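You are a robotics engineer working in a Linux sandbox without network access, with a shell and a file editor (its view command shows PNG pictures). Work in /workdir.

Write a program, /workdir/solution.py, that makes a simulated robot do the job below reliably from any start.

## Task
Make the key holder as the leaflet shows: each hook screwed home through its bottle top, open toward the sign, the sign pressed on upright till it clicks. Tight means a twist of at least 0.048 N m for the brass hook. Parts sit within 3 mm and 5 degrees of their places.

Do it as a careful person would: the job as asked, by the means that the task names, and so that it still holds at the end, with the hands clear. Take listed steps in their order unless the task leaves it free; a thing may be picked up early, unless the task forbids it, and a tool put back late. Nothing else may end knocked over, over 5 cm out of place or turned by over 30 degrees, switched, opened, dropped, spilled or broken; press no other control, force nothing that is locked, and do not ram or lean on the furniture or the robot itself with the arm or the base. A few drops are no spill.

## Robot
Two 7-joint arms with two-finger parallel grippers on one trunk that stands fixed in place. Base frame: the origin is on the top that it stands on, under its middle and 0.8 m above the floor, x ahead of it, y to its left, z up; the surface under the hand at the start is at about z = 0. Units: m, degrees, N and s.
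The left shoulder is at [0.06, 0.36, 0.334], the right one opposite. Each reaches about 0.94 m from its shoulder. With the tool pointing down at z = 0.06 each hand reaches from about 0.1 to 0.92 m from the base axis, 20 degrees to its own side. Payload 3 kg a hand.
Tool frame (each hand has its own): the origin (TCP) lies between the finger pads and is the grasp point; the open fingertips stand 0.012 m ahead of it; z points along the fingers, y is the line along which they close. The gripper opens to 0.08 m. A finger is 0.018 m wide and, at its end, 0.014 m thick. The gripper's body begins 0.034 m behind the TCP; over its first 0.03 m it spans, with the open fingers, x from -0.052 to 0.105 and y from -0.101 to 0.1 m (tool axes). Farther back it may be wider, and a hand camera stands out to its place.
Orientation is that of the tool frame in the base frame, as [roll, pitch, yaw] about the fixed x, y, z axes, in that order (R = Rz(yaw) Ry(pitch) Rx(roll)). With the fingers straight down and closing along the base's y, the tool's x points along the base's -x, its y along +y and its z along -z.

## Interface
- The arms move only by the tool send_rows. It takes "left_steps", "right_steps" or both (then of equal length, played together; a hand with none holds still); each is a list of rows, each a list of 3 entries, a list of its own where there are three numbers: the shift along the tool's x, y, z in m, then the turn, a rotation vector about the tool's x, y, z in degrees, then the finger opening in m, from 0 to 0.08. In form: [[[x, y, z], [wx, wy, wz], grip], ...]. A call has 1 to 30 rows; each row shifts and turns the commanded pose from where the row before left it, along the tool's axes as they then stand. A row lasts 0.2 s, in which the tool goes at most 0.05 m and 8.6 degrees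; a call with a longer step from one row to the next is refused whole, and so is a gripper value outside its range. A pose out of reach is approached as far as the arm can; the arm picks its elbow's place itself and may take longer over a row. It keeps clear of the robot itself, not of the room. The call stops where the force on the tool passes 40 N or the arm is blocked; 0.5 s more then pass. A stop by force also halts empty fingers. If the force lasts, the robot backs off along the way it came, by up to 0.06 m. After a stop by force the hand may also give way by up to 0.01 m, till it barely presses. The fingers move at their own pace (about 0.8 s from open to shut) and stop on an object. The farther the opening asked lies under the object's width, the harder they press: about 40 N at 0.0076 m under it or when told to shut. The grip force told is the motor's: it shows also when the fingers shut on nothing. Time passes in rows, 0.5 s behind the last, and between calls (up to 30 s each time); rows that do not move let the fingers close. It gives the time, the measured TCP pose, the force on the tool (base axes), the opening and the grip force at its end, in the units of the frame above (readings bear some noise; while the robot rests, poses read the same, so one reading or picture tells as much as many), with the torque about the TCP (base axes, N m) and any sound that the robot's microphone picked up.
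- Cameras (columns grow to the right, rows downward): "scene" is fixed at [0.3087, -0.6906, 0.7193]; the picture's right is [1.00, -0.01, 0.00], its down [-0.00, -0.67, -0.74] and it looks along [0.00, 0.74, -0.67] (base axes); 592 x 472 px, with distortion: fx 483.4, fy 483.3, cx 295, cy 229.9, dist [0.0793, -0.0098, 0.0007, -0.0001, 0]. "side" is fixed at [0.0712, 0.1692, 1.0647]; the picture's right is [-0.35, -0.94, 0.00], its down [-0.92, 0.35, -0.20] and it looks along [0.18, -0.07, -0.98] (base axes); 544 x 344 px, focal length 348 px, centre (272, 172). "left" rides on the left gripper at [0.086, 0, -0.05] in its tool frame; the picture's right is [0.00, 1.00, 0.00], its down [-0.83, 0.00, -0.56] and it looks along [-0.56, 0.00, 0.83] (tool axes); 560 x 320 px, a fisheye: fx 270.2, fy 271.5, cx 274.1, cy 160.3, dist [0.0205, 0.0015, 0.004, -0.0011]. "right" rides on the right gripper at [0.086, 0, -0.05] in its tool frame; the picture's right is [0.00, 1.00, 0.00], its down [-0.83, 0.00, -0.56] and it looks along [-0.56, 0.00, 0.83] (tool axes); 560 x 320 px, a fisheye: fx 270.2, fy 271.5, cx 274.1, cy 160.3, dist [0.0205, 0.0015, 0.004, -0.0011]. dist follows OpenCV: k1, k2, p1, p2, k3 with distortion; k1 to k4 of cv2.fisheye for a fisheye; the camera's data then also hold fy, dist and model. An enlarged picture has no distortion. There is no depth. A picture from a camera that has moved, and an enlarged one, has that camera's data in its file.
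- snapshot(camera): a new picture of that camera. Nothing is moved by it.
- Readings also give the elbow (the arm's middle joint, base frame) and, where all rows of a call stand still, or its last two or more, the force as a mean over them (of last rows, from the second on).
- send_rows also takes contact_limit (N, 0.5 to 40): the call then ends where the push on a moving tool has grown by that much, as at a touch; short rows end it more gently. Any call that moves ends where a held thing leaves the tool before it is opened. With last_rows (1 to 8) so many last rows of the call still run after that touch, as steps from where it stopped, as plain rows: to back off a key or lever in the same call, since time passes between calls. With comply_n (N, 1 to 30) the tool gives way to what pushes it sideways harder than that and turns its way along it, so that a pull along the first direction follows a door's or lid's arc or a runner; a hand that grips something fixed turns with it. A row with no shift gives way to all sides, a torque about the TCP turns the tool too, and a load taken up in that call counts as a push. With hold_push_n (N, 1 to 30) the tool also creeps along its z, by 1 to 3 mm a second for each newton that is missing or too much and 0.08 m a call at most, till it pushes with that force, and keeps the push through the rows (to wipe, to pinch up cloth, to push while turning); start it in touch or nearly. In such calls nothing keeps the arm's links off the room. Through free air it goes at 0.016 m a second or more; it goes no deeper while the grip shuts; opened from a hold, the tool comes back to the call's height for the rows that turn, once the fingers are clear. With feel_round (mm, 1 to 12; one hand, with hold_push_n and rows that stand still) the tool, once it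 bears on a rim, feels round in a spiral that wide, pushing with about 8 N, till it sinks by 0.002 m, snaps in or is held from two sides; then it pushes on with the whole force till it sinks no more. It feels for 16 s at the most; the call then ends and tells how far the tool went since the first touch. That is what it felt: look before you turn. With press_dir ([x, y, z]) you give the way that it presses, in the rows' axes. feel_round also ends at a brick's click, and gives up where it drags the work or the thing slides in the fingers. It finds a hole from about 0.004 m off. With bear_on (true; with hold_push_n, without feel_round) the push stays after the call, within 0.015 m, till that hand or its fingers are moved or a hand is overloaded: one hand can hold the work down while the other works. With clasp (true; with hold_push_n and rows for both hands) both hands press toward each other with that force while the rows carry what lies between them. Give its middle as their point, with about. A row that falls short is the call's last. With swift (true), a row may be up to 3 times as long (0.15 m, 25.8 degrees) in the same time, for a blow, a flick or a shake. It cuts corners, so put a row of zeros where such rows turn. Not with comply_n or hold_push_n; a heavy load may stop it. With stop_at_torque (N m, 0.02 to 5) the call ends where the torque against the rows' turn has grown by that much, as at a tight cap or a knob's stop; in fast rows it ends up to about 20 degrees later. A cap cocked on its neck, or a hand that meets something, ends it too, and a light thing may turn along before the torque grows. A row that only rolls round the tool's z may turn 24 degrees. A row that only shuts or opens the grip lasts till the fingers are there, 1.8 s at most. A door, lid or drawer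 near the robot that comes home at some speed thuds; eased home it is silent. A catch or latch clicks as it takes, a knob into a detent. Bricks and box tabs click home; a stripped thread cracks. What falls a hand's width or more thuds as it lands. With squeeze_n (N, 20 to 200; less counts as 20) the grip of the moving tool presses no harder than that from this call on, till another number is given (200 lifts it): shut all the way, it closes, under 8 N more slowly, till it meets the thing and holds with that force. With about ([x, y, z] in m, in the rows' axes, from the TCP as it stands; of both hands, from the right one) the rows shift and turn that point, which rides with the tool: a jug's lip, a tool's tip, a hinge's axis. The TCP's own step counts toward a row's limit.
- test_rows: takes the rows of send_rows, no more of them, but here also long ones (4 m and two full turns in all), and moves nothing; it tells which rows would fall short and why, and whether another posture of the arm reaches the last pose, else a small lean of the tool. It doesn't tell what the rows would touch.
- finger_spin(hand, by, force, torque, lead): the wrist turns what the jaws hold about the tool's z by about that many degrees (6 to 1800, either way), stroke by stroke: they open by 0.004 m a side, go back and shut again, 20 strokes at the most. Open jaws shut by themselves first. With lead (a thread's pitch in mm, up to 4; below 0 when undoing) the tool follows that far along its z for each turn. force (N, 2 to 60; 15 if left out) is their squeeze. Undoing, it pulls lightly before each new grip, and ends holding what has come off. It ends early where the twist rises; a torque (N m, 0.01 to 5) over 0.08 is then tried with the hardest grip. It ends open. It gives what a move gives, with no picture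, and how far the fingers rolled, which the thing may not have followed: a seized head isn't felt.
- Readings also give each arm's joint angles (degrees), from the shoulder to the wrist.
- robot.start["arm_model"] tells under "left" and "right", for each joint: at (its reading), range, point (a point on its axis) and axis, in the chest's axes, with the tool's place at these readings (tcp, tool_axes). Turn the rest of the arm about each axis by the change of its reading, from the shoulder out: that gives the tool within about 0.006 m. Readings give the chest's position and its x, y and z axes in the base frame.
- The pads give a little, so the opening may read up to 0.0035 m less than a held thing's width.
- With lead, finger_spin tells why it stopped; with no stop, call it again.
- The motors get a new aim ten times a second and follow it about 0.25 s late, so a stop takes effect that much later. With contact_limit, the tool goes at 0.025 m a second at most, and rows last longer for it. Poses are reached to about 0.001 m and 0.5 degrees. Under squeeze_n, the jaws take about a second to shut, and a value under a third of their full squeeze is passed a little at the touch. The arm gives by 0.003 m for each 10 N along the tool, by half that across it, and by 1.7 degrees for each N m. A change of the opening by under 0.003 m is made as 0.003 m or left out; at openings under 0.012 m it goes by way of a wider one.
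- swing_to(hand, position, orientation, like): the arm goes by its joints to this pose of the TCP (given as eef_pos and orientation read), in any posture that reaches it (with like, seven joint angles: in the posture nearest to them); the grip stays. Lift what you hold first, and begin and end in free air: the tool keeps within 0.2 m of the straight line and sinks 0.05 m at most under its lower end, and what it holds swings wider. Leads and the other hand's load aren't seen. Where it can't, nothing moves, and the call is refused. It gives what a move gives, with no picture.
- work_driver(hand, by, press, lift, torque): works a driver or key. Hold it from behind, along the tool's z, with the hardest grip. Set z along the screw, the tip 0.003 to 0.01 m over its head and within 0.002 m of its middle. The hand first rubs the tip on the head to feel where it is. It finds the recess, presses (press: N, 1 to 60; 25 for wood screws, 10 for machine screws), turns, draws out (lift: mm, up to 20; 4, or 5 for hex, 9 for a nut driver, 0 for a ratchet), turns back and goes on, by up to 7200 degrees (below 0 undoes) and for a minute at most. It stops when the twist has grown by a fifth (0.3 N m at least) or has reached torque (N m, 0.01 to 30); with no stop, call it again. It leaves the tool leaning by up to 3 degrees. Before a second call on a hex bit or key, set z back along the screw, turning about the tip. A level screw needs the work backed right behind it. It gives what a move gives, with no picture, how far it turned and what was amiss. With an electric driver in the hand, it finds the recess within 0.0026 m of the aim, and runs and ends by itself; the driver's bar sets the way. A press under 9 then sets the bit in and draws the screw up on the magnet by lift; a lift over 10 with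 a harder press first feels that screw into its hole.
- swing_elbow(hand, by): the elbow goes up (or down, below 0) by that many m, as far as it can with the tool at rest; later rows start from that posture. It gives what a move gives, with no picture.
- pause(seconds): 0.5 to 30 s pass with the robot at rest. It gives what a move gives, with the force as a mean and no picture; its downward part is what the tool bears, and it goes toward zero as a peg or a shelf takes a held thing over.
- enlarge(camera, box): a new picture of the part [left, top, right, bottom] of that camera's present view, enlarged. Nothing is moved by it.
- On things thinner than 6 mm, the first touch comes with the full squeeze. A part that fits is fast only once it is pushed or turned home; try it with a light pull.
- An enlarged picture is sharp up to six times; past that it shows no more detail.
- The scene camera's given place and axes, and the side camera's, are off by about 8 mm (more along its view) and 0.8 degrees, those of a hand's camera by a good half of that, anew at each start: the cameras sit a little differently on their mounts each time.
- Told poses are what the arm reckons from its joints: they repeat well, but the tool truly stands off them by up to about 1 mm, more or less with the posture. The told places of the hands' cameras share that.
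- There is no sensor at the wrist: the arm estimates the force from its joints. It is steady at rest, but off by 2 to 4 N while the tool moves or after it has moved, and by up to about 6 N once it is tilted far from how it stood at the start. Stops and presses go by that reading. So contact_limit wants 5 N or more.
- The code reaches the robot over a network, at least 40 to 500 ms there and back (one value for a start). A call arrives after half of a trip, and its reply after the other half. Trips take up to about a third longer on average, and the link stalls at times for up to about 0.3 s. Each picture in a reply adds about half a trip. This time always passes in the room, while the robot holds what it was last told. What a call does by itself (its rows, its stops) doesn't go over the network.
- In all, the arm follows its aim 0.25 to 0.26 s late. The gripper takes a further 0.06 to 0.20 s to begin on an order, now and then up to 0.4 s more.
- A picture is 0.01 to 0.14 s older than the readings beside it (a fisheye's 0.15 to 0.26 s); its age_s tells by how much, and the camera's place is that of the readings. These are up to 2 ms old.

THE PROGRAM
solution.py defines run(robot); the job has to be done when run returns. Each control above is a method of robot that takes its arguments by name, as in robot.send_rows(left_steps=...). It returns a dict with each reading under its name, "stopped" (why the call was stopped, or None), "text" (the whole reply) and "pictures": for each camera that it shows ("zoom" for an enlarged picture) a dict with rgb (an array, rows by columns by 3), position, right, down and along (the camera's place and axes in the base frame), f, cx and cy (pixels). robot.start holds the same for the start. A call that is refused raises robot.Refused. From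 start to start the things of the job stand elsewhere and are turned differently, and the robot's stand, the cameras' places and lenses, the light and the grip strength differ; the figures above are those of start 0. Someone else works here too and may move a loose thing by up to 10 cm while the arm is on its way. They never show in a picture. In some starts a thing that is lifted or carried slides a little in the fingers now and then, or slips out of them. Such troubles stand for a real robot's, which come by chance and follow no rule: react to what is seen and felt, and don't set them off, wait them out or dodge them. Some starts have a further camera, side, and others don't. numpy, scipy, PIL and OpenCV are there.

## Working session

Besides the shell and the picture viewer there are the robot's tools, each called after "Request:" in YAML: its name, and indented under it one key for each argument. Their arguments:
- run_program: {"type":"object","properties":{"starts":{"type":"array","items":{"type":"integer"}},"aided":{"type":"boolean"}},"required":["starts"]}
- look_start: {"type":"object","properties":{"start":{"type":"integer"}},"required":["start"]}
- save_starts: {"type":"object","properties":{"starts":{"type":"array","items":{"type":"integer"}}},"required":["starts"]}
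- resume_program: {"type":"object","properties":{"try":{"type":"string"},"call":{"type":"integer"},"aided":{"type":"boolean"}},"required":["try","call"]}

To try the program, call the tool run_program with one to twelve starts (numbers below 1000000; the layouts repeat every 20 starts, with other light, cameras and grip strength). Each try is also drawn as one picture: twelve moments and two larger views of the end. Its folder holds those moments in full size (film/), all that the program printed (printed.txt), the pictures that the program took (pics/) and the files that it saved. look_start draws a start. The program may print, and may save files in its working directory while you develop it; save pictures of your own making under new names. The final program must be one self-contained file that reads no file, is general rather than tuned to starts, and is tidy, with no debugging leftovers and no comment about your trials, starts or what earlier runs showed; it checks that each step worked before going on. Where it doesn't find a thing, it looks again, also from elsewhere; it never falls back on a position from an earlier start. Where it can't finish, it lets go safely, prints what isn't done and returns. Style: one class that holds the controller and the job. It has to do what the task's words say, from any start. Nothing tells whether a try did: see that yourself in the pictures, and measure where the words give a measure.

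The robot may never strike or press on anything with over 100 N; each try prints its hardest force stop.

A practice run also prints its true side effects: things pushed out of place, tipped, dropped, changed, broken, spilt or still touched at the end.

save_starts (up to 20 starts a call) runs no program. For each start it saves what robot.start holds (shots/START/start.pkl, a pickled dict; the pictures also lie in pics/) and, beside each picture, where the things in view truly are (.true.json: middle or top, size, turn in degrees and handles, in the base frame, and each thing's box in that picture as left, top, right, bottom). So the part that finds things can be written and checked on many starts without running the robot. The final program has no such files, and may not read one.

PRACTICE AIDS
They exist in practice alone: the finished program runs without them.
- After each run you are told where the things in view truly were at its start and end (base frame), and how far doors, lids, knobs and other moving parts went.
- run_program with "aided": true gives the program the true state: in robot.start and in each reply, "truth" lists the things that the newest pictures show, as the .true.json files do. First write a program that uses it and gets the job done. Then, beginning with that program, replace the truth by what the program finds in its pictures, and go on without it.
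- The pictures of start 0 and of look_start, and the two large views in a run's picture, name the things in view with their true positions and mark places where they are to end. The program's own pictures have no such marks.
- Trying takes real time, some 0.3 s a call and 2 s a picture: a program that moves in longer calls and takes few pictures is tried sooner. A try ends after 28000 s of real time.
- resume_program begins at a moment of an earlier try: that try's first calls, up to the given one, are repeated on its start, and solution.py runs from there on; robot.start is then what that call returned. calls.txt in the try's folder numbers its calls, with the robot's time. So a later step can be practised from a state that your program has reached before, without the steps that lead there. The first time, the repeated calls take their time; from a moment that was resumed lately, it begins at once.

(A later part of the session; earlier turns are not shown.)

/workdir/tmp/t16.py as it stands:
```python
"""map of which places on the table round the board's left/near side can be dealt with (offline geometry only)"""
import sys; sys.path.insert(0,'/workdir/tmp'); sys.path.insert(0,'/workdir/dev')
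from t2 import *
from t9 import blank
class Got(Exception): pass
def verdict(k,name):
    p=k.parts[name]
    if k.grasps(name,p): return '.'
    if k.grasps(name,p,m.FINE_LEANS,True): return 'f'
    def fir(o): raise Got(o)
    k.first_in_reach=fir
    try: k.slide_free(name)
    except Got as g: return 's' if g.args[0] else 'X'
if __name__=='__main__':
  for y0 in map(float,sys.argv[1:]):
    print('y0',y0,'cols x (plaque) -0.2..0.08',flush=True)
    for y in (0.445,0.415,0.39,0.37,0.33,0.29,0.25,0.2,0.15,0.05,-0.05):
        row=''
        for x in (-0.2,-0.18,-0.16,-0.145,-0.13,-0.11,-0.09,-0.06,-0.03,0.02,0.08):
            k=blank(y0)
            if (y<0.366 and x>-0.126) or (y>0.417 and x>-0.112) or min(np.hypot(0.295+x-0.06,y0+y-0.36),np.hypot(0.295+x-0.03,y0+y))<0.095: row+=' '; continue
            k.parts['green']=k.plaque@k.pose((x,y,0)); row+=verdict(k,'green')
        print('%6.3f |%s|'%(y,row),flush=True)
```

```bash
cd /workdir && cat src/e_job.py src/g_run.py
```

```text
    # ---- Picking up and putting down ----

    def top_holds(self, pose, leans, fine):
        """The ways to hold a top: the tool's pose, the cost, and its lean to the top if it can be seated held so."""
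        axis, middle, holds = pose[:3, 2], self.carry(pose, TOP_HEIGHT / 2 * UP), []
        rises = (0, 0.0012, 0.0024) if fine and self.tilt_of(pose) > 8 else (0,)
        for lean, heading in self.combinations(leans, range(0, 360, 5 if fine else 15)):
            ahead, aside = self.pose(turn=heading * UP)[:3, :2].T
            across = -np.degrees(np.arctan2(axis @ aside, axis[2]))
            for roll in {int(np.clip(across, -most, most) / 3) * 3 for most in ((0, 6, 9, 12) if fine else (0, 9))}:
                tool = self.pose(turn=roll * ahead) @ self.downward((0, 0, 0), heading, lean)
                x, y, z = axis @ tool[:3, :3]
                skew, slant = abs(np.degrees(np.arcsin(y))), np.degrees(np.arctan2(x, -z))
                steep = max(0.0, abs(slant) / 45 - 1)
                height = TOP_GRIP - TOP_HEIGHT / 2 - 0.002 * steep - 0.0045 * np.clip((skew - 5) / 10, 0, 1)
                tool[:3, 3] = middle + height * tool[:3, :3] @ (x, 0, z) / np.hypot(x, z)
                awkward = max(slant, -2 * slant) / 45 + skew / 12
                kind = round(slant / 5) * 5 if skew < 5 and -4 < slant < 34 else None
                holds += [(self.raised(self.backed(tool, 0.008 * steep), rise), awkward + rise / 0.0015, kind)
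                          for rise in rises]
        return holds

    def sign_holds(self, pose, leans, fine):
        """The ways to hold the sign: the tool's pose, the cost, and which end it holds if it can be mounted held so."""
        rolls = (0, 8, -8, 16, -16) if self.tilt_of(pose) > 8 else (0,)
        ends = [(SEAT_PITCH / 2, 180), (-SEAT_PITCH / 2, 0), (0, 0), (0, 180)]
        ends += self.combinations((-0.048, -0.02, 0.02, 0.048), (0, 180)).tolist() if fine else []
        return [(pose @ self.downward((along, 0, SIGN_GRIP + rise + abs(lean) * 0.04 * MM), heading, lean)
                 @ self.pose(turn=(roll, 0, 0)), max(lean, -2 * lean) / 45 + abs(roll) / 16 + rise / 0.004,
                 (heading, rise) if abs(along) == SEAT_PITCH / 2 and lean == roll == 0 else None)
                for along, heading in ends
                for lean, roll, rise in self.combinations(leans, rolls, (0, 0.002, 0.004))]

    def approaches(self, tool, points, obstacles, upright=False):
        """For each hand that can come to a pose: the cost, the hand and the poses of its last stretch."""
        poses = [self.raised(tool, rise) if upright else self.backed(tool, rise) for rise in (0.055, 0.025, 0.0)]
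        strains = {hand: max(self.strain(hand, pose) for pose in poses) for hand in SIDE}
        if min(strains.values()) == np.inf:
            return []
        room = min(self.room(pose, points, obstacles) for pose in poses)
        if room < 1.2 * MM:
            return []
        cost = max(0.0, 1 - room / 0.005) * 2 + self.tilt_of(tool) / 60
        return [(cost + strain, hand, poses) for hand, strain in strains.items() if strain < np.inf]

    def settings(self, name, in_hand, place):
        """The ways to bring a part, held so, to a place; a top may lie there turned any way."""
        obstacles, points = self.obstacles(but=name), self.body(GAP)
        tool = self.pose(-place[:3, 3]) @ place @ np.linalg.inv(in_hand)
        return [way for heading in (range(0, 360, 15) if name in TOPS else (0,))
                for way in self.approaches(self.pose(place[:3, 3], heading * UP) @ tool, points, obstacles, True)]

    def grasps(self, name, pose, leans=LEANS, fine=False):
        """The ways to pick up a part: cost, hand, poses, and whether it can go straight to its place from there."""
        obstacles, points = self.obstacles(but=name), self.body(GAP)
        place, onward, ways = self.raised(self.place_of(name), 0.003 * (name in TOPS)), {None: []}, []
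        for tool, awkward, kind in (self.top_holds if name in TOPS else self.sign_holds)(pose, leans, fine):
            blocked = sum(np.linalg.norm((tool - other)[:2, 3]) < 0.012 and abs(tool[:3, 1] @ other[:3, 1]) > 0.95
                          for other in self.blocked_grasps)
            for cost, hand, poses in self.approaches(tool, points, obstacles) if blocked < 3 else []:
                if kind not in onward:
                    onward[kind] = self.settings(name, self.between(tool, pose), place)
                rest = min([way[0] for way in onward[kind] if way[1] == hand] + [2.5])
                ways.append((cost + awkward + 3 * blocked + rest + self.effort(hand, poses[0]),
                             hand, poses, rest < 2.5))
        return ways

    def effort(self, hand, tool):
        turn = abs(self.wrist(hand, tool)[1] - self.wrist(hand, self.aim[hand])[1])
        return turn / 900 + 0.3 * (not self.close(self.aim[hand], tool, 0.015, 20))

    def faces_camera(self, name):
        pose = self.parts[name]
        toward = (self.aim[self.hand] @ self.mount[self.hand] - pose)[:3, 3]
        return toward @ pose[:3, 2] > 0.5 * np.linalg.norm(toward)

    def come_to(self, name):
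        """Brings a hand over a part and looks till it is sure of it. Returns the grasp; None if it is in its place."""
        exact = False
        for detours in range(8):
            if name not in self.parts:
                self.search(name)
            way = self.first_in_reach(self.grasps(name, self.parts[name]))
            if way is None and exact:
                way = self.first_in_reach(self.grasps(name, self.parts[name], FINE_LEANS, fine=True))
            if way is None:
                exact = self.slide_free(name) if exact else self.measure_from_above(name)
            elif exact and self.close(self.aim[self.hand], way[2][0], 0.015, 20):
                return way
            elif exact and detours > 3:
                self.travel(way[2][0], 0.06)
                return way
            else:
                self.travel(way[2][0], 0.06)
                if self.faces_camera(name):
                    exact = self.measure(name)
                if not exact:
                    exact = self.measure_from_above(name)
            if exact and self.in_place(name):
                return None
        raise RuntimeError(f"the {self.title(name)} doesn't show clearly")

    def pick_up(self, name, above, near, grasp):
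        self.opening[self.hand] = GAP
        self.move(above, 0.02)
        self.settle_at(near)
        if self.feel_to(grasp, 0.004, enough=0.0015) > 0.003:
            self.blocked_grasps.append(grasp)
            self.move(above, 0.02)
            raise RuntimeError(f'the fingers met something at the {self.title(name)}')
        self.set_opening(0.0, squeeze_n=25 if name in TOPS else 40)
        if not 0.026 < self.width() < 0.034:
            self.set_opening(GAP)
            self.move(above, 0.02)
            raise RuntimeError(f'the fingers missed the {self.title(name)}')
        self.held = (name, self.between(self.measured(self.hand), self.parts[name]), self.width())
        self.move(self.raised(near, 0.004), 0.015)

    def slides(self, name, start, obstacles):
        """The cost and the shift of each slide that takes a part, lying flat, to where it can be picked up."""
        solid, ways = np.array(self.shape(name)[0][0][:4]), []
        core = (self.ring(TOP_RADIUS - 0.003, 0.006, 16) if name in TOPS
                else self.filled((*(solid - 0.003 * np.sign(solid)), 0.006, 0.006), 0.01))
        for shift in np.vstack([self.ring(length, count=24) for length in (0.015, 0.03, 0.05, 0.07, 0.1, 0.13)]):
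            end = self.pose(shift) @ start
            astray = np.abs(self.between(self.plaque, end)[:2, 3] - (WATCHED_X, 0)) > WATCHED / 2 - 0.03
            if astray.any() or any(abs(self.resting(name, point)[2, 3] - start[2, 3]) > MM
                                   for point in end[:3, 3] + self.ring(0.012, count=4)):
                continue
            room = min(self.room(self.pose(shift * share) @ start, core, obstacles) for share in np.linspace(0.2, 1, 5))
            if room > MM:
                onward = min([way[0] for way in self.grasps(name, end, (0, 30))] + [np.inf])
                ways.append((onward + 20 * np.linalg.norm(shift) + max(0.0, 2 - room / 0.002), shift))
        return sorted([way for way in ways if way[0] < np.inf], key=lambda way: way[0])

    def presses(self, point, shut, obstacles):
        """The best ways to set the lowest edge of the shut fingers down at or near a point: cost, hand and poses."""
        ways = []
        for aside in np.vstack([np.zeros(3), self.ring(0.005, count=4)]):
            for lean, heading in self.combinations((-30, -15, 0, 15, 30, 38, 46), range(0, 360, 15)):
                tool = self.downward(point + aside, heading, lean) @ self.pose((0.009 * np.sign(lean), 0, -FINGERTIP))
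                ways += [(cost + 60 * np.linalg.norm(aside) + abs(lean) / 20, hand, poses)
                         for cost, hand, poses in self.approaches(tool, shut, obstacles, True)]
        return sorted(ways, key=lambda way: way[0])[:150]

    def slide_free(self, name):
        """Slides a part that the fingers can't get round to a place where they can. Tells if it was then measured."""
        lying, obstacles, shut = self.parts[name], self.obstacles(but=name), self.body(0.0)
        floor = min((0.0, BOARD[5], PLAQUE[5]), key=lambda height: abs(height - lying[2, 3]))
        flat = self.pose((*lying[:2, 3], floor), self.heading_of(lying) * UP)
        slides, ways = self.slides(name, flat, obstacles), []
        for cost, hand, poses in self.presses(self.carry(flat, self.shape(name)[0][0][5] * UP), shut, obstacles):
            for onward, shift in slides:
                slid = [self.pose(shift * share) @ poses[-1] for share in (0.5, 1)]
                strain = self.strain(hand, slid[-1])
                if strain < np.inf and all(self.room(pose, shut, obstacles) > 0.002 for pose in slid):
                    ways.append((cost + onward + strain, hand, poses + slid, shift))
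                    break
        way = self.first_in_reach(ways)
        if way is None:
            raise RuntimeError(f'no hand can get at the {self.title(name)}')
        _, hand, (above, _, touch, _, _), shift = way
        self.travel(above, 0.0)
        self.settle_at(self.raised(touch, 0.012))
        self.feel_to(self.raised(touch, -0.004), 0.0015, enough=0.005)
        if self.measured(hand)[2, 3] > touch[2, 3] - 0.003:
            self.move(self.pose(shift) @ self.aim[hand], 0.004, hold_push_n=6, press_dir=(-touch[2, :3]).tolist(),
                      contact_limit=15)
            self.aim[hand] = self.measured(hand)
            self.parts[name] = self.pose((self.aim[hand] - touch)[:3, 3] * (1, 1, 0)) @ flat
        self.move(self.raised(self.aim[hand], 0.055), 0.02)
        return self.measure_from_above(name)

    def measure_from_above(self, name):
        """Looks closely at a part with the camera well over it, each time from a side not tried lately.

        Tells whether it shows; if it doesn't, and wasn't seen elsewhere, its place is forgotten.
        """
        before = self.parts[name]
        obstacles, points = self.obstacles(), self.body(0.08)
        sides = self.combinations((0, 0.05), range(0, 360, 30), (0, 17, 34, 55))
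        views = [(hand, self.viewpoint(hand, before[:3, 3], 0.17 + far, heading, lean), abs(lean - 30) / 40 + 25 * far)
                 for hand in SIDE for far, heading, lean in sides]
        way = self.first_in_reach([(cost + self.strain(hand, tool) + self.effort(hand, tool)
                                    + sum(self.close(tool, other, 0.1, 45) for other in self.vain_views), hand, [tool])
                                   for hand, tool, cost in views if self.room(tool, points, obstacles) > 0.016])
        if way is not None:
            self.travel(way[2][0], 0.08)
            if self.measure(name):
                return True
            self.vain_views.append(way[2][0])
        if np.linalg.norm((self.parts[name] - before)[:2, 3]) < 0.008:
            del self.parts[name]
        return False

    def in_place(self, name):
        pose, place = self.parts[name], self.place_of(name)
        off = self.between(place, pose)
        if name in TOPS:
            return np.linalg.norm(off[:2, 3]) < 0.006 and abs(off[2, 3]) < 0.003 and self.tilt_of(pose) < 3.5
        return np.linalg.norm(off[:2, 3]) < 0.005 and abs(off[2, 3]) < 0.003 and np.linalg.norm(self.turn_of(off)) < 3

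    def let_go(self, pose):
        """Opens the fingers round a part that now rests in a pose, and draws the hand back."""
        name, self.held = self.held[0], None
        self.parts[name] = pose
        self.set_opening(GAP)
        self.move(self.backed(self.aim[self.hand], 0.055), 0.03, rest=2)

    def spare_places(self, name):
        """Free places where a part can be put down to be taken anew."""
        if name in TOPS:
            places = [self.pose((0.028, y, PLAQUE[5])) for y in (-0.15, -0.1, 0.1, 0.15)]
            places += [self.pose((x, y, BOARD[5])) for x in (-0.05, 0.05) for y in (-0.25, 0.25)]
        else:
            places = [self.pose((x, y, BOARD[5]), heading * UP) for x in (-0.02, 0.06) for y in (-0.275, 0.275)
                      for heading in range(0, 360, 30)]
        points = self.filled(self.shape(name)[0][0], 0.012)
        obstacles = self.obstacles(but=name)
        return [self.plaque @ place for place in places
                if self.room(self.raised(self.plaque @ place, 0.007), points, obstacles) > 0.006]

    def put_down(self):
        """Sets the held part down where a hand can take it well and bring it to its place."""
        name, in_hand, _ = self.held
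        now = self.aim[self.hand] @ in_hand
        bottom = self.filled(self.shape(name)[0][0][:4] + (0, 0), 1)
        ways = []
        for place in self.spare_places(name):
            onward = None
            for share in (0, 0.5, 1) if self.tilt_of(now) > 8 else (0,):
                askew = self.pose(turn=share * self.swing(now[:3, 2]) @ now[:3, :3])
                askew = self.raised(askew, -self.carry(askew, bottom * (0.8 if name in TOPS else 1))[:, 2].min())
                level = place if name not in TOPS else self.pose(place[:3, 3])
                for cost, hand, poses in self.settings(name, in_hand, level @ askew):
                    if hand == self.hand:
                        if onward is None:
                            onward = min([way[0] for way in self.grasps(name, place, (0,))] + [9.0])
                        ways.append((cost + onward + share + np.linalg.norm((place - now)[:3, 3])
                                     + self.effort(hand, poses[0]), hand, poses, place))
        way = self.first_in_reach(ways)
        if way is None:
            raise RuntimeError(f'there is no room to put the {self.title(name)} down')
        _, near, rest = way[2]
        self.travel(near)
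        self.feel_to(self.raised(rest, -0.004), 0.003, enough=0.006)
        self.let_go(way[3])

    def bring(self, place, height):
        """Carries the held part to a height over a place. Tells whether the hand can get there."""
        name, in_hand, _ = self.held
        way = self.first_in_reach([(cost + self.effort(hand, poses[0]), hand, poses) for cost, hand, poses
                                   in self.settings(name, in_hand, place) if hand == self.hand])
        if way is not None:
            self.travel(self.raised(way[2][-1], height))
        return way is not None

    # ---- The tops ----

    def seat_top(self, colour):
        """One go at putting a top into its seat. Tells whether it is seen to sit there."""
        way = self.come_to(colour)
        if way is None:
            return True
        self.pick_up(colour, *way[2])
        if not (way[3] and self.bring(self.raised(self.seat(colour), 0.003), 0.035) and self.lower_top(colour)):
            self.put_down()
            return False
        return self.measure(colour) and self.in_place(colour)

    def lower_top(self, colour):
        """Looks at the held top over its seat and sets it in. Tells whether both showed well enough for that."""
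        guess = self.aim[self.hand] @ self.held[1]
        around = self.ring(0.022, 0.006, 8)
        picture = self.photo(np.vstack([self.carry(guess, around), self.carry(self.seat(colour), around)]))
        top = self.fit_top(picture, colour, guess, 0.008, 24, (4, 4, 3, 10, 10, 0.01))
        seat = self.fit_seat(picture, colour)
        if top is None or seat is None:
            return False
        level = self.pose(turn=-self.swing(top[:3, 2])) @ top
        level[:3, 3] = seat[:3, 3]
        goal = level @ self.between(top, picture['tool'])
        self.held = (colour, self.between(picture['tool'], top), self.held[2])
        if self.strain(self.hand, goal) == np.inf or self.room(
                self.raised(goal, 0.004), self.body(GAP), self.obstacles()) < 0.002:
            return False
        self.settle_at(self.raised(goal, 0.009))
        self.feel_to(self.raised(goal, -0.001), 0.0012, enough=0.0035)
        # Fingertips that open while they lie on the plaque can catch on the seat's rim.
        self.move(self.raised(self.aim[self.hand], 0.002))
        self.let_go(seat)
        return True

    # ---- The sign ----

    def mount_sign(self, name):
        """One go at putting the sign on its pegs and pressing it home. Tells whether it clicked."""
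        way = self.come_to(name)
        if way is not None:
            self.pick_up(name, *way[2])
            if not (way[3] and self.lower_sign()):
                self.put_down()
                return False
            if not (self.measure(name) and self.in_place(name)):
                return False
        return self.press_sign()

    def lower_sign(self):
        """Looks at the held sign and the pegs beside it, and sets it on them. Tells whether that could be done."""
        place, self.clicked = self.sign_place(), False
        way = self.first_in_reach([way for way in self.settings('sign', self.held[1], place) if way[1] == self.hand])
        if way is None:
            return False
        self.travel(self.pose(self.plaque[:3, :3] @ (-0.045, 0, 0.05)) @ way[2][-1])
        picture = self.photo()
        guess = picture['tool'] @ self.held[1]
        sign = self.fit_sign(picture, [guess], (5, 2, 3, 2, 10, 2))
        pegs = self.fit_pegs(self.photo(self.carry(place, self.filled((-0.052, 0.052, -0.01, 0.01, 0, 0.008), 1))))
        if sign is None or pegs is None:
            return False
        self.held = ('sign', self.between(picture['tool'], sign), self.held[2])
        goal = pegs @ np.linalg.inv(self.held[1])
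        if self.strain(self.hand, goal) == np.inf or self.room(goal, self.body(GAP), self.obstacles()) < 0.002:
            return False
        self.move(self.raised(goal, 0.04), 0.02)
        self.settle_at(self.raised(goal, 0.013))
        self.feel_to(self.raised(goal, -0.001), 0.0012, enough=0.0035)
        self.let_go(pegs)
        return True

    def press_sign(self):
        """Presses on the sign's middle with the shut fingers. Tells whether it clicked or lay home under full force."""
        face = self.carry(self.sign_place(), (0, 0, SIGN[5] + FINGERTIP))
        obstacles, points = self.obstacles(but='sign'), self.body(0.0)
        way = self.first_in_reach([way for heading in (0, 180) for way in self.approaches(
            self.downward(face, self.heading_of(self.plaque) + heading), points, obstacles)])
        if way is None:
            return False
        above, _, touch = way[2]
        self.travel(above)
        self.set_opening(0.0, squeeze_n=40)
        self.settle_at(self.raised(touch, 0.011))
        self.feel_to(self.raised(touch, -0.003), 0.002, enough=0.006)
        for _ in range(18):
            full_force = self.reading[self.hand + '_wrist_force'][2] > 34
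            if self.clicked or full_force:
                break
            self.move(self.raised(self.aim[self.hand], -MM), rest=1, contact_limit=40)
        home = full_force and (self.measured(self.hand) - touch)[2, 3] < MM
        self.move(above, 0.02, rest=1)
        return self.clicked or home

    # ---- The job ----

    @staticmethod
    def note(trouble):
        print(f'A step went wrong: {trouble}')

    def tried(self, step, *arguments):
        """Runs a step. Tells whether it worked."""
        try:
            return step(*arguments)
        except (RuntimeError, self.robot.Refused) as trouble:
            self.note(trouble)
            return False

    def go_on_with_holder(self):
        """Where the waiting hand holds a part, parks the empty one and makes the holder the working hand."""
        if self.held_aside:
            holder = OTHER[self.hand]
            self.park()
            self.switch_to(holder)

    def put_away(self):
        """Sets the held part where it can be taken anew: a hook in the rack, another part on a free place."""
        self.go_on_with_holder()
        name, in_hand, _ = self.held
        if not name.endswith('hook'):
            self.put_down()
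        elif self.tilt_of(in_hand) < 20:
            self.rack_hook()
        elif self.loop_stands_out(in_hand):
            self.hand_over()
            self.go_on_with_holder()
            self.rack_hook()
        else:
            self.let_down()

    def let_down(self):
        """Lowers the held part onto an end of the board, as flat as the hand can, and lets go."""
        self.go_on_with_holder()
        name, in_hand, _ = self.held
        obstacles, points, ways = self.obstacles(), self.body(GAP, self.held), []
        middle = self.carry(in_hand, HOOK_TIP / 2 * name.endswith('hook'))
        for y, heading, lean in self.combinations((-0.275, 0.275), range(0, 360, 30), LEANS):
            tool = self.downward((0, 0, 0), heading, lean)
            turned, lowest = self.carry(tool, middle), self.carry(tool, points)[:, 2].min()
            tool[:3, 3] = self.carry(self.plaque, (0.03, y, BOARD[5] + 0.004)) - (*turned[:2], lowest)
            ways += [(cost + 100 * (turned[2] - lowest), hand, poses)
                     for cost, hand, poses in self.approaches(tool, points, obstacles, True) if hand == self.hand]
        way = self.first_in_reach(ways)
        if way is None:
            raise RuntimeError(f'there is no room to let go of the {self.title(name)}')
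        self.travel(way[2][1])
        self.feel_to(way[2][2], 0.002, enough=0.004)
        self.let_go(self.aim[self.hand] @ in_hand)

    def attempt(self, step, *arguments):
        """One go at a step, once the hands are empty and open. Tells whether it worked."""
        for way in (self.put_away, self.put_away, self.let_down):
            if self.held or self.held_aside:
                self.tried(way)
        if self.held or self.held_aside:
            return False
        if self.hand and self.opening[self.hand] == 0:
            self.tried(self.set_opening, GAP)
        return self.tried(step, *arguments)

    def run(self):
        """Does the leaflet's steps in their order, going back to one that has come undone.

        A part that has had several goes in vain waits till the others of its step have had theirs.
        """
        steps = [(self.seat_top, list(TOPS)), (self.mount_sign, ['sign']),
                 (self.fix_hook, [colour + ' hook' for colour in TOPS])]
        goes = {name: 0 for _, names in steps for name in names}
        if any(self.attempt(self.survey) for _ in range(3)):
            while len(self.done) < len(goes):
                step, names = next((step, names) for step, names in steps if not self.done.issuperset(names))
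                name = min((name for name in names if name not in self.done), key=lambda name: goes[name] // IN_A_ROW)
                if goes[name] == GOES:
                    break
                goes[name] += 1
                if self.attempt(step, name):
                    self.done.add(name)
                    self.refusals = []
        clear = any(self.attempt(self.park) for _ in range(3))
        undone = [f'the {self.title(name)} is not in place' for name in goes if name not in self.done]
        undone += [] if clear else ['the hands are not clear']
        print('Not done: ' + '; '.join(undone) + '.' if undone else 'The key holder is made.')


def run(robot):
    KeyHolder(robot).run()
```

```bash
cd /workdir && cat dev/tools.py dev/ed.py; ls runs | tail -8; cat runs/043_start119/log.txt | tail -60; tail -40 runs/043_start119/calls.txt | cut -c1-260
```

```text
"""offline helpers: build, fake robot, drawing"""
import sys,glob,pickle,json,importlib.util,numpy as np,cv2,os
def build(dev=None,out='solution.py'):
    t=''.join(open(f).read() for f in sorted(glob.glob('/workdir/src/[a-z]_*.py')))
    if dev is not None: t+='\n\n'+dev+'\n'+open('/workdir/dev/wrap.py').read()
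    open('/workdir/'+out,'w').write(t)
def module():
    build(out='tmp/main.py'); s=importlib.util.spec_from_file_location('main','/workdir/tmp/main.py'); m=importlib.util.module_from_spec(s); s.loader.exec_module(m); return m
class Fake:
    class Refused(Exception): pass
    def __init__(s,n=0): s.start=pickle.load(open(f'/workdir/shots/{n}/start.pkl','rb'))
    def test_rows(s,**k): return {'text':'every row is in reach'}
def draw(k,pic,pose,segs,im=None,col=(255,0,255),up=1):
    if im is None: im=cv2.resize(pic['rgb'][:,:,::-1],None,fx=up,fy=up,interpolation=cv2.INTER_CUBIC)
    for a,b in segs:
        P=k.project(pic,k.carry(pose,np.linspace(a,b,max(2,int(np.linalg.norm(b-a)/0.002)))[:-1]))
        for p in (P+0.5)*up-0.5: cv2.circle(im,tuple(int(v) for v in np.round(p*16)),16,col,-1,cv2.LINE_AA,4)
    return im
def mont(ims,cols,w,out='/workdir/tmp/a.png',labels=None,flip=True):
    ims=[cv2.resize(i[::-1,::-1] if flip else i,(w,int(i.shape[0]*w/i.shape[1])),interpolation=cv2.INTER_AREA) for i in ims]
    H=max(i.shape[0] for i in ims); R=(len(ims)+cols-1)//cols; M=np.zeros((R*H,cols*w,3),np.uint8)
    for n,i in enumerate(ims):
        if labels: cv2.putText(i,labels[n],(3,14),0,0.45,(0,0,0),3); cv2.putText(i,labels[n],(3,14),0,0.45,(255,255,255),1)
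        M[n//cols*H:n//cols*H+i.shape[0],n%cols*w:n%cols*w+w]=i
    cv2.imwrite(out,M)
def load(k,f):
    d=pickle.load(open(f,'rb')); p=dict(d['pic']); p['rgb']=cv2.imdecode(p.pop('png'),1); d['pic']=p
    k.hand=d['hand']; k.reading[k.hand+'_width']=d['width']; k.plaque=d['plaque']; k.parts=dict(d['parts']); k.held=d['held']; k.done=set(d.get('done',())); return d
def show(files,cols=4,w=420):
    m=module(); k=m.KeyHolder(Fake()); ims=[];lab=[]
    for f in files:
        d=load(k,f); p=d['pic']; r=d.get('res'); im=p['rgb'][:,:,::-1].copy()
        if r is not None:
            if d['kind']=='top': im=draw(k,p,r,k.top_outline(p,r,d['args'][4] if len(d['args'])>4 else False))
            if d['kind']=='sign': im=draw(k,p,r,k.sign_outline())
            if d['kind']=='hook': im=draw(k,p,r,k.hook_outline(p,r))
            if d['kind']=='trace': im=draw(k,p,r,k.closed(np.vstack([m.WIRE,m.HOOK_TIP]))[:-1])
            if d['kind']=='seat': im=draw(k,p,r,np.vstack([k.closed(k.ring(0.016,0.004)),k.closed(k.ring(0.0019,0,16))]))
        ims.append(im); lab.append(f.split('/')[-2][4:]+' '+f.split('/')[-1][:-4])
    mont(ims,cols,w,labels=lab)
if __name__=='__main__':
    dev=sys.argv[1] if len(sys.argv)>1 else None
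    if len(sys.argv)>2:
        import base64,zlib
        dev='STATE=%r\n'%base64.b64encode(zlib.compress(open('/workdir/runs/%s/s%04d.pkl'%(sys.argv[2],int(sys.argv[3])),'rb').read())).decode()+dev
    build(dev)
def sub(f,a,b):
    f='/workdir/src/'+f if '/' not in f else f
    s=open(f).read(); assert s.count(a)>=1,(f,a); open(f,'w').write(s.replace(a,b))
def part(f,a,b,new):
    """replace from marker a up to (not including) marker b"""
    f='/workdir/src/'+f if '/' not in f else f
    s=open(f).read(); i=s.index(a); j=s.index(b,i+1) if b else len(s); open(f,'w').write(s[:i]+new+s[j:])
039_start119
040_start105
041_start105
042_start105
042_start113
042_start116
042_start119
043_start119
[263] == seat_top blue call 170
[266]     l 12  at [189.6 465.1  28. ] off [-168.4   14.2  -40.5] F [-1.2, 1.5, 0.5] w 0.0599 Tz 0.1 hd -135.2 left hand out of reach, approached as far as the arm can: row 1 (row 1: the arm would meet the robot's body; short by 0.02 m and 0.0 degrees)
[266] TROUBLE RuntimeError('a pose was out of reach')
[266] == -> False
[266] == seat_top blue call 172
[270]     l 12  at [189.6 465.1  28. ] off [-168.4   14.2  -40.5] F [-1.2, 1.4, 0.4] w 0.0599 Tz 0.09 hd -135.2 left hand out of reach, approached as far as the arm can: row 1 (row 1: the arm would meet the robot's body; short by 0.02 m and 0.0 degrees)
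[270] TROUBLE RuntimeError('a pose was out of reach')
[270] == -> False
[270] == seat_top blue call 174
[273]     l 12  at [189.6 465.1  28. ] off [-168.4   14.2  -40.5] F [-1.2, 1.3, 0.4] w 0.0599 Tz 0.1 hd -135.2 left hand out of reach, approached as far as the arm can: row 1 (row 1: the arm would meet the robot's body; short by 0.02 m and 0.0 degrees)
[273] TROUBLE RuntimeError('a pose was out of reach')
[273] == -> False
[273] == seat_top green call 176
[273]   refused 0 of 0 [] FAILED
[274]     l 8  at [189.6 465.1  28. ] off [-22.3 -55.2 -53.2] F [-1.1, 1.3, 0.4] w 0.0801 Tz 0.11 hd -135.2 left hand out of reach, approached as far as the arm can: row 1 (row 1: the arm would meet the robot's body; short by 0.01 m and 0.0 degrees)
[274] TROUBLE RuntimeError('a pose was out of reach')
[274] == -> False
[274] == seat_top green call 178
[274]   refused 0 of 0 [] FAILED
[276]     l 8  at [189.6 465.1  28. ] off [-22.3 -55.2 -53.2] F [-1.2, 1.5, 0.5] w 0.0801 Tz 0.11 hd -135.2 left hand out of reach, approached as far as the arm can: row 1 (row 1: the arm would meet the robot's body; short by 0.01 m and 0.0 degrees)
[276] TROUBLE RuntimeError('a pose was out of reach')
[276] == -> False
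[276] == seat_top green call 180
[276]   refused 0 of 0 [] FAILED
[278]     l 8  at [189.6 465.1  28. ] off [-22.3 -55.2 -53.2] F [-1.2, 1.5, 0.4] w 0.0801 Tz 0.11 hd -135.2 left hand out of reach, approached as far as the arm can: row 1 (row 1: the arm would meet the robot's body; short by 0.01 m and 0.0 degrees)
[278] TROUBLE RuntimeError('a pose was out of reach')
[278] == -> False
[278] == seat_top green call 182
[278]   refused 0 of 0 [] FAILED
[280]     l 8  at [189.6 465.1  28. ] off [-22.3 -55.2 -53.2] F [-1.2, 1.4, 0.4] w 0.0801 Tz 0.12 hd -135.2 left hand out of reach, approached as far as the arm can: row 1 (row 1: the arm would meet the robot's body; short by 0.01 m and 0.0 degrees)
[280] TROUBLE RuntimeError('a pose was out of reach')
[280] == -> False
[280] == seat_top blue call 184
[284]     l 12  at [189.5 465.1  27.9] off [-168.5   14.2  -40.6] F [-1.1, 1.5, 0.4] w 0.0605 Tz 0.1 hd -135.2 left hand out of reach, approached as far as the arm can: row 1 (row 1: the arm would meet the robot's body; short by 0.01 m and 0.0 degrees)
[284] TROUBLE RuntimeError('a pose was out of reach')
[284] == -> False
[284] == seat_top blue call 186
[288]     l 12  at [189.5 465.1  27.9] off [-168.5   14.2  -40.6] F [-1.1, 1.4, 0.5] w 0.0605 Tz 0.11 hd -135.2 left hand out of reach, approached as far as the arm can: row 1 (row 1: the arm would meet the robot's body; short by 0.02 m and 0.0 degrees)
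[288] TROUBLE RuntimeError('a pose was out of reach')
[288] == -> False
[288] == seat_top blue call 188
[291]     l 12  at [189.5 465.1  27.9] off [-168.5   14.2  -40.6] F [-1.2, 1.4, 0.5] w 0.0605 Tz 0.11 hd -135.2 left hand out of reach, approached as far as the arm can: row 1 (row 1: the arm would meet the robot's body; short by 0.02 m and 0.0 degrees)
[291] TROUBLE RuntimeError('a pose was out of reach')
[291] == -> False
[291] == seat_top blue call 190
[295]     l 12  at [189.5 465.1  27.9] off [-168.5   14.2  -40.6] F [-1.1, 1.5, 0.5] w 0.0605 Tz 0.12 hd -135.2 left hand out of reach, approached as far as the arm can: row 1 (row 1: the arm would meet the robot's body; short by 0.02 m and 0.0 degrees)
[295] TROUBLE RuntimeError('a pose was out of reach')
[295] == -> False
[295] == park call 192
[295]     l 17  at [189.5 465.1  27.9] off [-240.4 -134.8 -352.1] F [-1.1, 1.4, 0.5] w 0.0605 Tz 0.11 hd -135.2 left hand out of reach, approached as far as the arm can: row 1 (row 1: the arm would meet the robot's body; short by 0.02 m and 0.0 degrees)
[295] TROUBLE RuntimeError('a pose was out of reach')
[295] == -> False
[295] == park call 193
[296]     l 17  at [189.5 465.1  27.9] off [-240.4 -134.8 -352.1] F [-1.3, 1.5, 0.4] w 0.0605 Tz 0.13 hd -135.2 left hand out of reach, approached as far as the arm can: row 1 (row 1: the arm would meet the robot's body; short by 0.02 m and 0.0 degrees)
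[296] TROUBLE RuntimeError('a pose was out of reach')
[296] == -> False
[296] == park call 194
[297]     l 17  at [189.5 465.1  27.9] off [-240.4 -134.8 -352.1] F [-1.1, 1.3, 0.4] w 0.0605 Tz 0.09 hd -135.2 left hand out of reach, approached as far as the arm can: row 1 (row 1: the arm would meet the robot's body; short by 0.02 m and 0.0 degrees)
[297] TROUBLE RuntimeError('a pose was out of reach')
[297] == -> False
156 243.8 s send_rows
157 246.3 s test_rows
158 247.1 s send_rows
159 249.7 s test_rows
160 250.5 s send_rows
161 251.6 s test_rows
162 252.9 s send_rows
163 253.9 s test_rows
164 254.7 s send_rows
165 255.8 s test_rows
166 256.6 s send_rows
167 257.7 s test_rows
168 258.4 s send_rows
169 261.1 s test_rows
170 262.6 s send_rows
171 265.3 s test_rows
172 266.1 s send_rows
173 268.8 s test_rows
174 269.6 s send_rows
175 271.8 s test_rows
176 272.6 s send_rows
177 273.7 s test_rows
178 274.5 s send_rows
179 275.6 s test_rows
180 276.4 s send_rows
181 277.4 s test_rows
182 278.2 s send_rows
183 279.3 s test_rows
184 280.1 s send_rows
185 282.8 s test_rows
186 284.1 s send_rows
187 286.9 s test_rows
188 287.7 s send_rows
189 290.4 s test_rows
190 291.2 s send_rows
191 293.8 s test_rows
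192 294.6 s send_rows
193 295.4 s send_rows
194 296.2 s send_rows
195 297.1 s send_rows
```

```bash
cd /workdir && cat tmp/t17.py
```

```text
import sys; sys.path.insert(0,'/workdir/tmp'); sys.path.insert(0,'/workdir/dev')
from t16 import *
for y0,x,y in eval(sys.argv[1]):
    k=blank(y0); k.parts['green']=p=k.plaque@k.pose((x,y,0)); t=time.time()
    ob=k.obstacles(but='green'); S=k.slides('green',p,ob); P=k.presses(k.carry(p,(0,0,0.012)),k.body(0.0),ob)
    def fir(o): raise Got(o)
    k.first_in_reach=fir
    try: k.slide_free('green')
    except Got as g: W=sorted(g.args[0],key=lambda w:w[0])
    print((y0,x,y),'r %.3f'%np.hypot(0.235+x,y0+y-0.36),'slides',len(S),'presses',len(P),'ways',len(W),[(w[1][0],int(k.heading_of(w[2][2])),int(k.tilt_of(w[2][2])),np.round(w[3][:2]*1e3).tolist()) for w in W[:2]],'%.0fs'%(time.time()-t),flush=True)
```

```bash
cd /workdir && head -50 runs/043_start119/log.txt | cut -c1-330; cat dev/wrap.py; sed -n 1,200p runs/043_start119/calls.txt | awk '$1>=128 && $1<=150'
```

```text
[199] == <lambda> call 128
[199] == -> True
[199] == seat_top green call 128
[201]  #2 top green  NONE truth [0.192, 0.482, 0.006] share -1.00 
[205]   noticed green [190.2 482.    5.1] tilt 0.0 err [-1.8 -0.  -0.9] ttilt 0
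[205]   refused 0 of 0 [] FAILED
[208]  #5 top green  [190.9 482.6   6.8] tilt 0.3 err [-1.1  0.6  0.8] ttilt 0 share 1.00 
[208]   refused 0 of 0 [] FAILED
[208]   refused 0 of 0 [] FAILED
[208]  slide free green
[227]     l 11 C at [189.  481.3  27.1] off [-0.7 -0.1  4.2] F [0.0, 1.4, 1.5] w 0.0 Tz 0.02 hd -135.2 STOP 10 (left
[229]     l 8 {'hold_push_n': 6, 'press_dir': [-0.49999999999999994, -1.2246467991473532e-16, 0.8660254037844387], 'contact_limit': 15} at [189.4 465.3  26.9] off [ 0.4 14.  -0.2] F [-0.8, 3.9, 7.0] w 0.0 Tz 0.2 hd -135.1 left hand out of reach, approached as far as the arm can: row 5 (row 5: the arm would meet the robot's body;
[229]   MOVED green [0.192 0.483 0.006] [0.192 0.467 0.006] 0
[229] TROUBLE RuntimeError('a pose was out of reach')
[229] == -> False
[229] == seat_top green call 145
[230]   refused 0 of 0 [] FAILED
[233]     l 8  at [189.6 465.1  28.2] off [-22.3 -55.2 -53. ] F [-1.3, 1.4, 0.4] w 0.0801 Tz 0.1 hd -135.2 left hand out of reach, approached as far as the arm can: row 1 (row 1: the arm would meet the robot's body; short by 0.008 m and 0.0 degrees)
[233] TROUBLE RuntimeError('a pose was out of reach')
[233] == -> False
[233] == seat_top green call 148
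[233]   refused 0 of 0 [] FAILED
[235]     l 8  at [189.6 465.1  28.2] off [-22.3 -55.2 -53. ] F [-1.2, 1.5, 0.4] w 0.0801 Tz 0.09 hd -135.2 left hand out of reach, approached as far as the arm can: row 1 (row 1: the arm would meet the robot's body; short by 0.01 m and 0.0 degrees)
[235] TROUBLE RuntimeError('a pose was out of reach')
[235] == -> False
[235] == seat_top green call 150
[235]   refused 0 of 0 [] FAILED
[236]     l 8  at [189.6 465.1  28.2] off [-22.3 -55.2 -53. ] F [-1.3, 1.4, 0.4] w 0.0801 Tz 0.12 hd -135.2 left hand out of reach, approached as far as the arm can: row 1 (row 1: the arm would meet the robot's body; short by 0.01 m and 0.0 degrees)
[236] TROUBLE RuntimeError('a pose was out of reach')
[236] == -> False
[236] == seat_top blue call 152
[240]     l 12  at [189.6 465.1  28.1] off [-168.4   14.2  -40.4] F [-1.3, 1.4, 0.5] w 0.0602 Tz 0.11 hd -135.2 left hand out of reach, approached as far as the arm can: row 1 (row 1: the arm would meet the robot's body; short by 0.01 m and 0.0 degrees)
[240] TROUBLE RuntimeError('a pose was out of reach')
[240] == -> False
[240] == seat_top blue call 154
[244]     l 12  at [189.6 465.1  28.1] off [-168.4   14.2  -40.4] F [-1.1, 1.6, 0.4] w 0.0602 Tz 0.11 hd -135.2 left hand out of reach, approached as far as the arm can: row 1 (row 1: the arm would meet the robot's body; short by 0.02 m and 0.0 degrees)
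[244] TROUBLE RuntimeError('a pose was out of reach')
[244] == -> False
[244] == seat_top blue call 156
[247]     l 12  at [189.6 465.1  28.1] off [-168.4   14.2  -40.4] F [-1.2, 1.4, 0.4] w 0.0602 Tz 0.12 hd -135.2 left hand out of reach, approached as far as the arm can: row 1 (row 1: the arm would meet the robot's body; short by 0.02 m and 0.0 degrees)
[247] TROUBLE RuntimeError('a pose was out of reach')
[247] == -> False
[247] == seat_top blue call 158
[250]     l 12  at [189.6 465.1  28.1] off [-168.4   14.2  -40.4] F [-1.3, 1.6, 0.4] w 0.0602 Tz 0.11 hd -135.2 left hand out of reach, approached as far as the arm can: row 1 (row 1: the arm would meet the robot's body; short by 0.02 m and 0.0 degrees)
[250] TROUBLE RuntimeError('a pose was out of reach')
[250] == -> False
[250] == seat_top green call 160
[250]   refused 0 of 0 [] FAILED
[253]     l 8  at [189.6 465.1  28.1] off [-22.3 -55.2 -53.1] F [-1.2, 1.6, 0.3] w 0.0801 Tz 0.11 hd -135.2 left hand out of reach, approached as far as the arm can: row 1 (row 1: the arm would meet the robot's body; short by 0.01 m and 0.0 degrees)
[253] TROUBLE RuntimeError('a pose was out of reach')
# ---------------- dev wrapper (not part of the final file) ----------------
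import pickle, time, traceback
_Base = KeyHolder
np.set_printoptions(suppress=True)
class Dev(_Base):
    n = 0
    truth = {}; told = 0
    def log(s, *a):
        t = ' '.join(['[%.0f]' % s.reading['clock']] + [str(x) for x in a])
        for x, y in (("{'stop_at_torque': 0.3}", 'T'), ("{'contact_limit': 8}", 'C'), ('array', ''), ('np.float64', ''), ('stopped in row', 'STOP')): t = t.replace(x, y)
        open('log.txt', 'a').write(t.split(' hand): the force on the tool changed')[0].split(' hand): the torque grew')[0] + '\n')
        if ('TROUBLE' in t or 'MOVED' in t) and Dev.told < 6: Dev.told += 1; print(t[:160], flush=True)
    def keep(s, kind, picture, **kw):
        Dev.n += 1
        pic = {k: v for k, v in picture.items() if k != 'rgb'}
        pic['png'] = cv2.imencode('.png', picture['rgb'])[1]
        pickle.dump(dict(kind=kind, pic=pic, hand=s.hand, width=s.width(), plaque=s.plaque, parts=dict(s.parts), held=s.held,
                         done=set(s.done), err=s.mount_error[s.hand], truth=s.reading.get('truth'), **kw), open('d%03d_%s.pkl' % (Dev.n, kind), 'wb'))
        return Dev.n
    def true(s, name, near=None):
        key = {'sign': 'white sign'}.get(name, 'drilled %s top' % name if name in TOPS else 'hook' if 'hook' in name else name)
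        c = [t for t in s.reading.get('truth') or [] if key in t['name'] and 'centre' in t]
        if near is not None: c.sort(key=lambda t: np.linalg.norm(np.array(t['centre'][:2]) - near[:2]))
        return c[0] if c else None
    def cmp(s, name, pose):
        if pose is None: return 'NONE truth %s' % ((s.true(name) or {}).get('centre'),)
        c = s.carry(pose, (0, 0, 0.006 if name in TOPS else 0.007)); t = s.true(name)
        out = '%s tilt %.1f' % (np.round(c * 1e3, 1), s.tilt_of(pose)) + (' yaw %.1f' % s.heading_of(pose) if name == 'sign' else '')
        if t: out += ' err %s ttilt %s' % (np.round((c - t['centre']) * 1e3, 1), t['tilt']) + (' tyaw %s' % t['yaw'] if name == 'sign' else '')
        return out
    def photo(s, points=None):
        a = s.measured(s.hand); p = super().photo(points); d = np.linalg.norm((p['tool'] - a)[:3, 3])
        if d > 0.0005: s.log('  drift at photo %.1f mm' % (d * 1e3))
        return p
    def fit(s, *a, **k):
        r = super().fit(*a, **k); s.share = r[1]; return r
    def fit_top(s, picture, colour, *a, **k):
        s.share = -1; r = super().fit_top(picture, colour, *a, **k); n = s.keep('top', picture, colour=colour, args=a, kw=k, res=r)
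        s.log(' #%d top' % n, colour, 'held' if s.held else '', s.cmp(colour, r), 'share %.2f' % s.share,
              ('slid %s' % np.round(s.between(a[0], r)[:3, 3] * 1e3, 1)) if s.held and r is not None else ''); return r
    def fit_seat(s, picture, colour):
        r = super().fit_seat(picture, colour); s.keep('seat', picture, colour=colour, res=r)
        s.log('  seat', None if r is None else np.round((r - s.seat(colour))[:3, 3] * 1e3, 1), 'share %.2f' % s.share); return r
    def fit_sign(s, picture, *a):
        s.share = -1; r = super().fit_sign(picture, *a); n = s.keep('sign', picture, args=a, res=r)
        s.log(' #%d sign' % n, 'held' if s.held else '', s.cmp('sign', r), 'share %.2f' % s.share); return r
    def fit_pegs(s, picture):
        r = super().fit_pegs(picture); n = s.keep('pegs', picture, res=r)
        s.log(' #%d pegs' % n, None if r is None else (np.round((r - s.sign_place())[:3, 3] * 1e3, 1), round(s.heading_of(r), 2))); return r
    def notice(s, picture, names):
        b = dict(s.parts); s.keep('wide', picture); r = super().notice(picture, names)
        ch = [n for n in s.parts if n not in b or s.parts[n] is not b[n]]
        for n in ch: s.log('  noticed', n, s.cmp(n, s.parts[n]))
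        return r
    def calibrate(s, o):
        super().calibrate(o); e = s.mount_error[s.hand]; t = s.true('plaque')
        s.log('cal', s.hand, np.round(e[:3, 3] * 1e3, 1), np.round(s.turn_of(e), 2), 'plaque', np.round(s.plaque[:3, 3] * 1e3, 1), round(s.heading_of(s.plaque), 2))
    def first_in_reach(s, options):
        s.refused = []; r = super().first_in_reach(options)
        if s.refused or r is None: s.log('  refused %d of %d' % (len(s.refused), len(options)), s.refused[:2], 'FAILED' if r is None else '')
        return r
    def reaches(s, poses):
        ok = super().reaches(poses)
        if not ok: s.refused.append('%s %s t%.0f %s' % (s.hand[0], np.round(poses[-1][:3, 3], 3), s.tilt_of(poses[-1]), np.round(s.wrist(s.hand, poses[-1]), 2)))
        return ok
    def send(s, rows, **o):
        goal = s.aim[s.hand]
        for a, b, _ in rows: goal = goal @ s.pose(a, b)
        try: return super().send(rows, **o)
        finally:
            r = s.reading; m = s.measured(s.hand); h = s.hand
            ex = [l for l in r['text'].split('\n') if not l.startswith(('left_', 'right_', 'chest', 'clock', 'left joints', 'right joints'))]
            if VERBOSE or r['stopped'] or 'out of reach' in r['text'] or 'heard' in r['text'] or 'contact_limit' in o or 'stop_at_torque' in o:
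                s.log('   ', h[0], len(rows), o or '', 'at', np.round(m[:3, 3] * 1e3, 1), 'off', np.round((m - goal)[:3, 3] * 1e3, 1), 'F', r[h + '_wrist_force'], 'w', r[h + '_width'], 'Tz', r[h + '_torque'][2], 'hd %.1f' % s.heading_of(m), ' '.join(ex)[:200])
            s.reading.pop('heard', None); s.watch()
    def attempt(s, step, *a, **k):
        s.dump(); s.log('==', step.__name__, *a, 'call', Counted.calls); r = super().attempt(step, *a, **k); s.log('== ->', r); return r
    seen = {}
    def watch(s):
        for t in s.reading.get('truth') or []:
            if 'centre' in t and ('drilled' in t['name'] or 'sign' in t['name']):
                n = t['name'].split()[1]; c = np.array(t['centre']); b = Dev.seen.get(n); Dev.seen[n] = c
                if s.held and s.held[0] == n: Dev.seen[n] = None
                elif b is not None and np.linalg.norm(c - b) > 0.004: s.log('  MOVED', n, b, c, t['tilt'])
    def dump(s):
        st = {k: v for k, v in s.__dict__.items() if k not in ('robot', 'survey')}; st['calls'] = Counted.calls
        st['reading'] = {k: v for k, v in s.reading.items() if k not in ('pictures', 'arm_model')}
        st['lens'] = {h: {**l, 'rgb': np.zeros_like(l['rgb'])} for h, l in s.lens.items()}
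        pickle.dump(st, open('s%04d.pkl' % Counted.calls, 'wb'))
    def put_down(s): s.log(' put down'); return super().put_down()
    def slide_free(s, n): s.log(' slide free', n); return super().slide_free(n)
    def search(s, n): s.log(' search', n); return super().search(n)
    def pick_up(s, n, *a):
        super().pick_up(n, *a)
        s.log(' picked', n, s.hand, 'tilt %.0f lean %.0f' % (s.tilt_of(s.aim[s.hand]), s.tilt_of(s.held[1])), 'heading %.0f' % s.heading_of(s.aim[s.hand]), 'w', s.width())
    def note(s, t):
        s.log('TROUBLE', repr(t))
        if not isinstance(t, RuntimeError): s.log(traceback.format_exc())
    def fit_hook(s, picture, guess, moves, slack, sunk=False):
        s.share = -1; r = super().fit_hook(picture, guess, moves, slack, sunk); n = s.keep('hook', picture, args=(guess, moves, slack, sunk), res=r)
        t = s.true('x hook', guess[:3, 3]); d = None if r is None else s.between(guess, r)
        s.log(' #%d hook' % n, 'held' if s.held else '', None if r is None else (np.round(d[:3, 3] * 1e3, 1), np.round(s.turn_of(d), 1), 'tip', np.round(s.carry(r, HOOK_TIP) * 1e3, 1), 'yaw %.1f' % s.heading_of(r)), 'share %.2f' % s.share, t and (t['centre'], t['yaw'], t['tilt'])); return r
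    def trace_hook(s, name, pictures, poses, spread):
        r, score = super().trace_hook(name, pictures, poses, spread)
        ns = [s.keep('trace', p, name=name, res=r, score=score, guess=poses[0]) for p in pictures]
        c = s.carry(r, (0, 0, -0.047)); T = sorted([t for t in s.reading.get('truth') or [] if 'hook' in t['name'] and 'centre' in t], key=lambda t: np.linalg.norm(t['centre'] - c))
        s.log(' #%s trace' % ns, np.round(c * 1e3, 1), 'tilt %.0f' % np.degrees(np.arccos(r[2, 2])), 'score %.2f' % score, T and (T[0]['centre'], T[0]['tilt']),
              '' if len(poses) > 1 else ('moved', np.round(s.between(poses[0], r)[:3, 3] * 1e3), np.round(s.turn_of(s.between(poses[0], r)))))
        return r, score
    def take_hook(s, name, grip):
        super().take_hook(name, grip); h = s.held[1]
        s.log(' took', name, s.hand, 'tool tilt %.0f hd %.0f' % (s.tilt_of(grip), s.heading_of(grip)), 'tcp in hook', np.round(np.linalg.inv(h)[:3, 3] * 1e3), 'rel %.0f' % s.tilt_of(h), 'w', s.width())
    def rack_hole(s, p, c):
        r = super().rack_hole(p, c); s.log('  rack hole', np.round((r - s.rack_place(c)[:3, 3])[:2] * 1e3, 1)); return r
    def set_opening(s, o, **kw):
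        super().set_opening(o, **kw)
        if o == 0 and kw.get('squeeze_n') == 40:
            s.log('   shut w', s.width())
            if s.width() < 0.0025 and s.measured(s.hand)[2, 3] < 0.07 and globals().get('SHOW'): s.keep('shut', s.photo(s.carry(s.measured(s.hand), s.ring(0.035, 0.01, 8))))
    def tried(s, step, *a):
        if step.__name__ in ('put_away', 'let_down'): s.log(' --', step.__name__)
        return super().tried(step, *a)
    def grasps(s, name, pose, *a, **k):
        if globals().get('FORCE_SLIDE') and s.tilt_of(pose) > 8: return []
        W = super().grasps(name, pose, *a, **k)
        if globals().get('FORCE_FINE') and s.tilt_of(pose) > 8 and name in TOPS and not k.get('fine'): return []
        return W
    def fix_hook(s, c):
        return super().fix_hook(c) if c.split()[0] in HOOKS else True

class Counted:
    calls = 0
    def __init__(s, robot): s.r = robot; s.start = robot.start; s.Refused = robot.Refused
    def __getattr__(s, n):
        def f(**k):
            Counted.calls += 1
            return getattr(s.r, n)(**k)
        return f

def run(robot):
    robot = Counted(robot)
    if 'STATE' in globals():
        import base64, zlib
        k = Dev.__new__(Dev); st = pickle.loads(zlib.decompress(base64.b64decode(STATE))); Counted.calls = st.pop('calls'); k.__dict__.update(st); k.robot = robot
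        k.__dict__.setdefault('held_aside', None); k.__dict__.setdefault('refusals', []); k.__dict__.setdefault('blocked_grasps', []); k.reading.update(robot.start); k.survey = lambda: True
    else:
        k = Dev(robot)
    if 'SCRIPT' in globals(): return SCRIPT(k)
    k.run()
128 198.6 s enlarge
129 200.0 s test_rows
130 201.1 s send_rows
131 201.2 s snapshot
132 201.6 s enlarge
133 202.2 s test_rows
134 205.2 s send_rows
135 205.2 s snapshot
136 206.3 s test_rows
137 208.3 s send_rows
138 208.4 s snapshot
139 208.7 s enlarge
140 219.4 s test_rows
141 222.2 s send_rows
142 223.9 s send_rows
143 224.8 s send_rows
144 227.3 s send_rows
145 228.9 s send_rows
146 230.5 s send_rows
147 231.5 s test_rows
148 232.8 s send_rows
149 233.9 s test_rows
150 234.7 s send_rows
```

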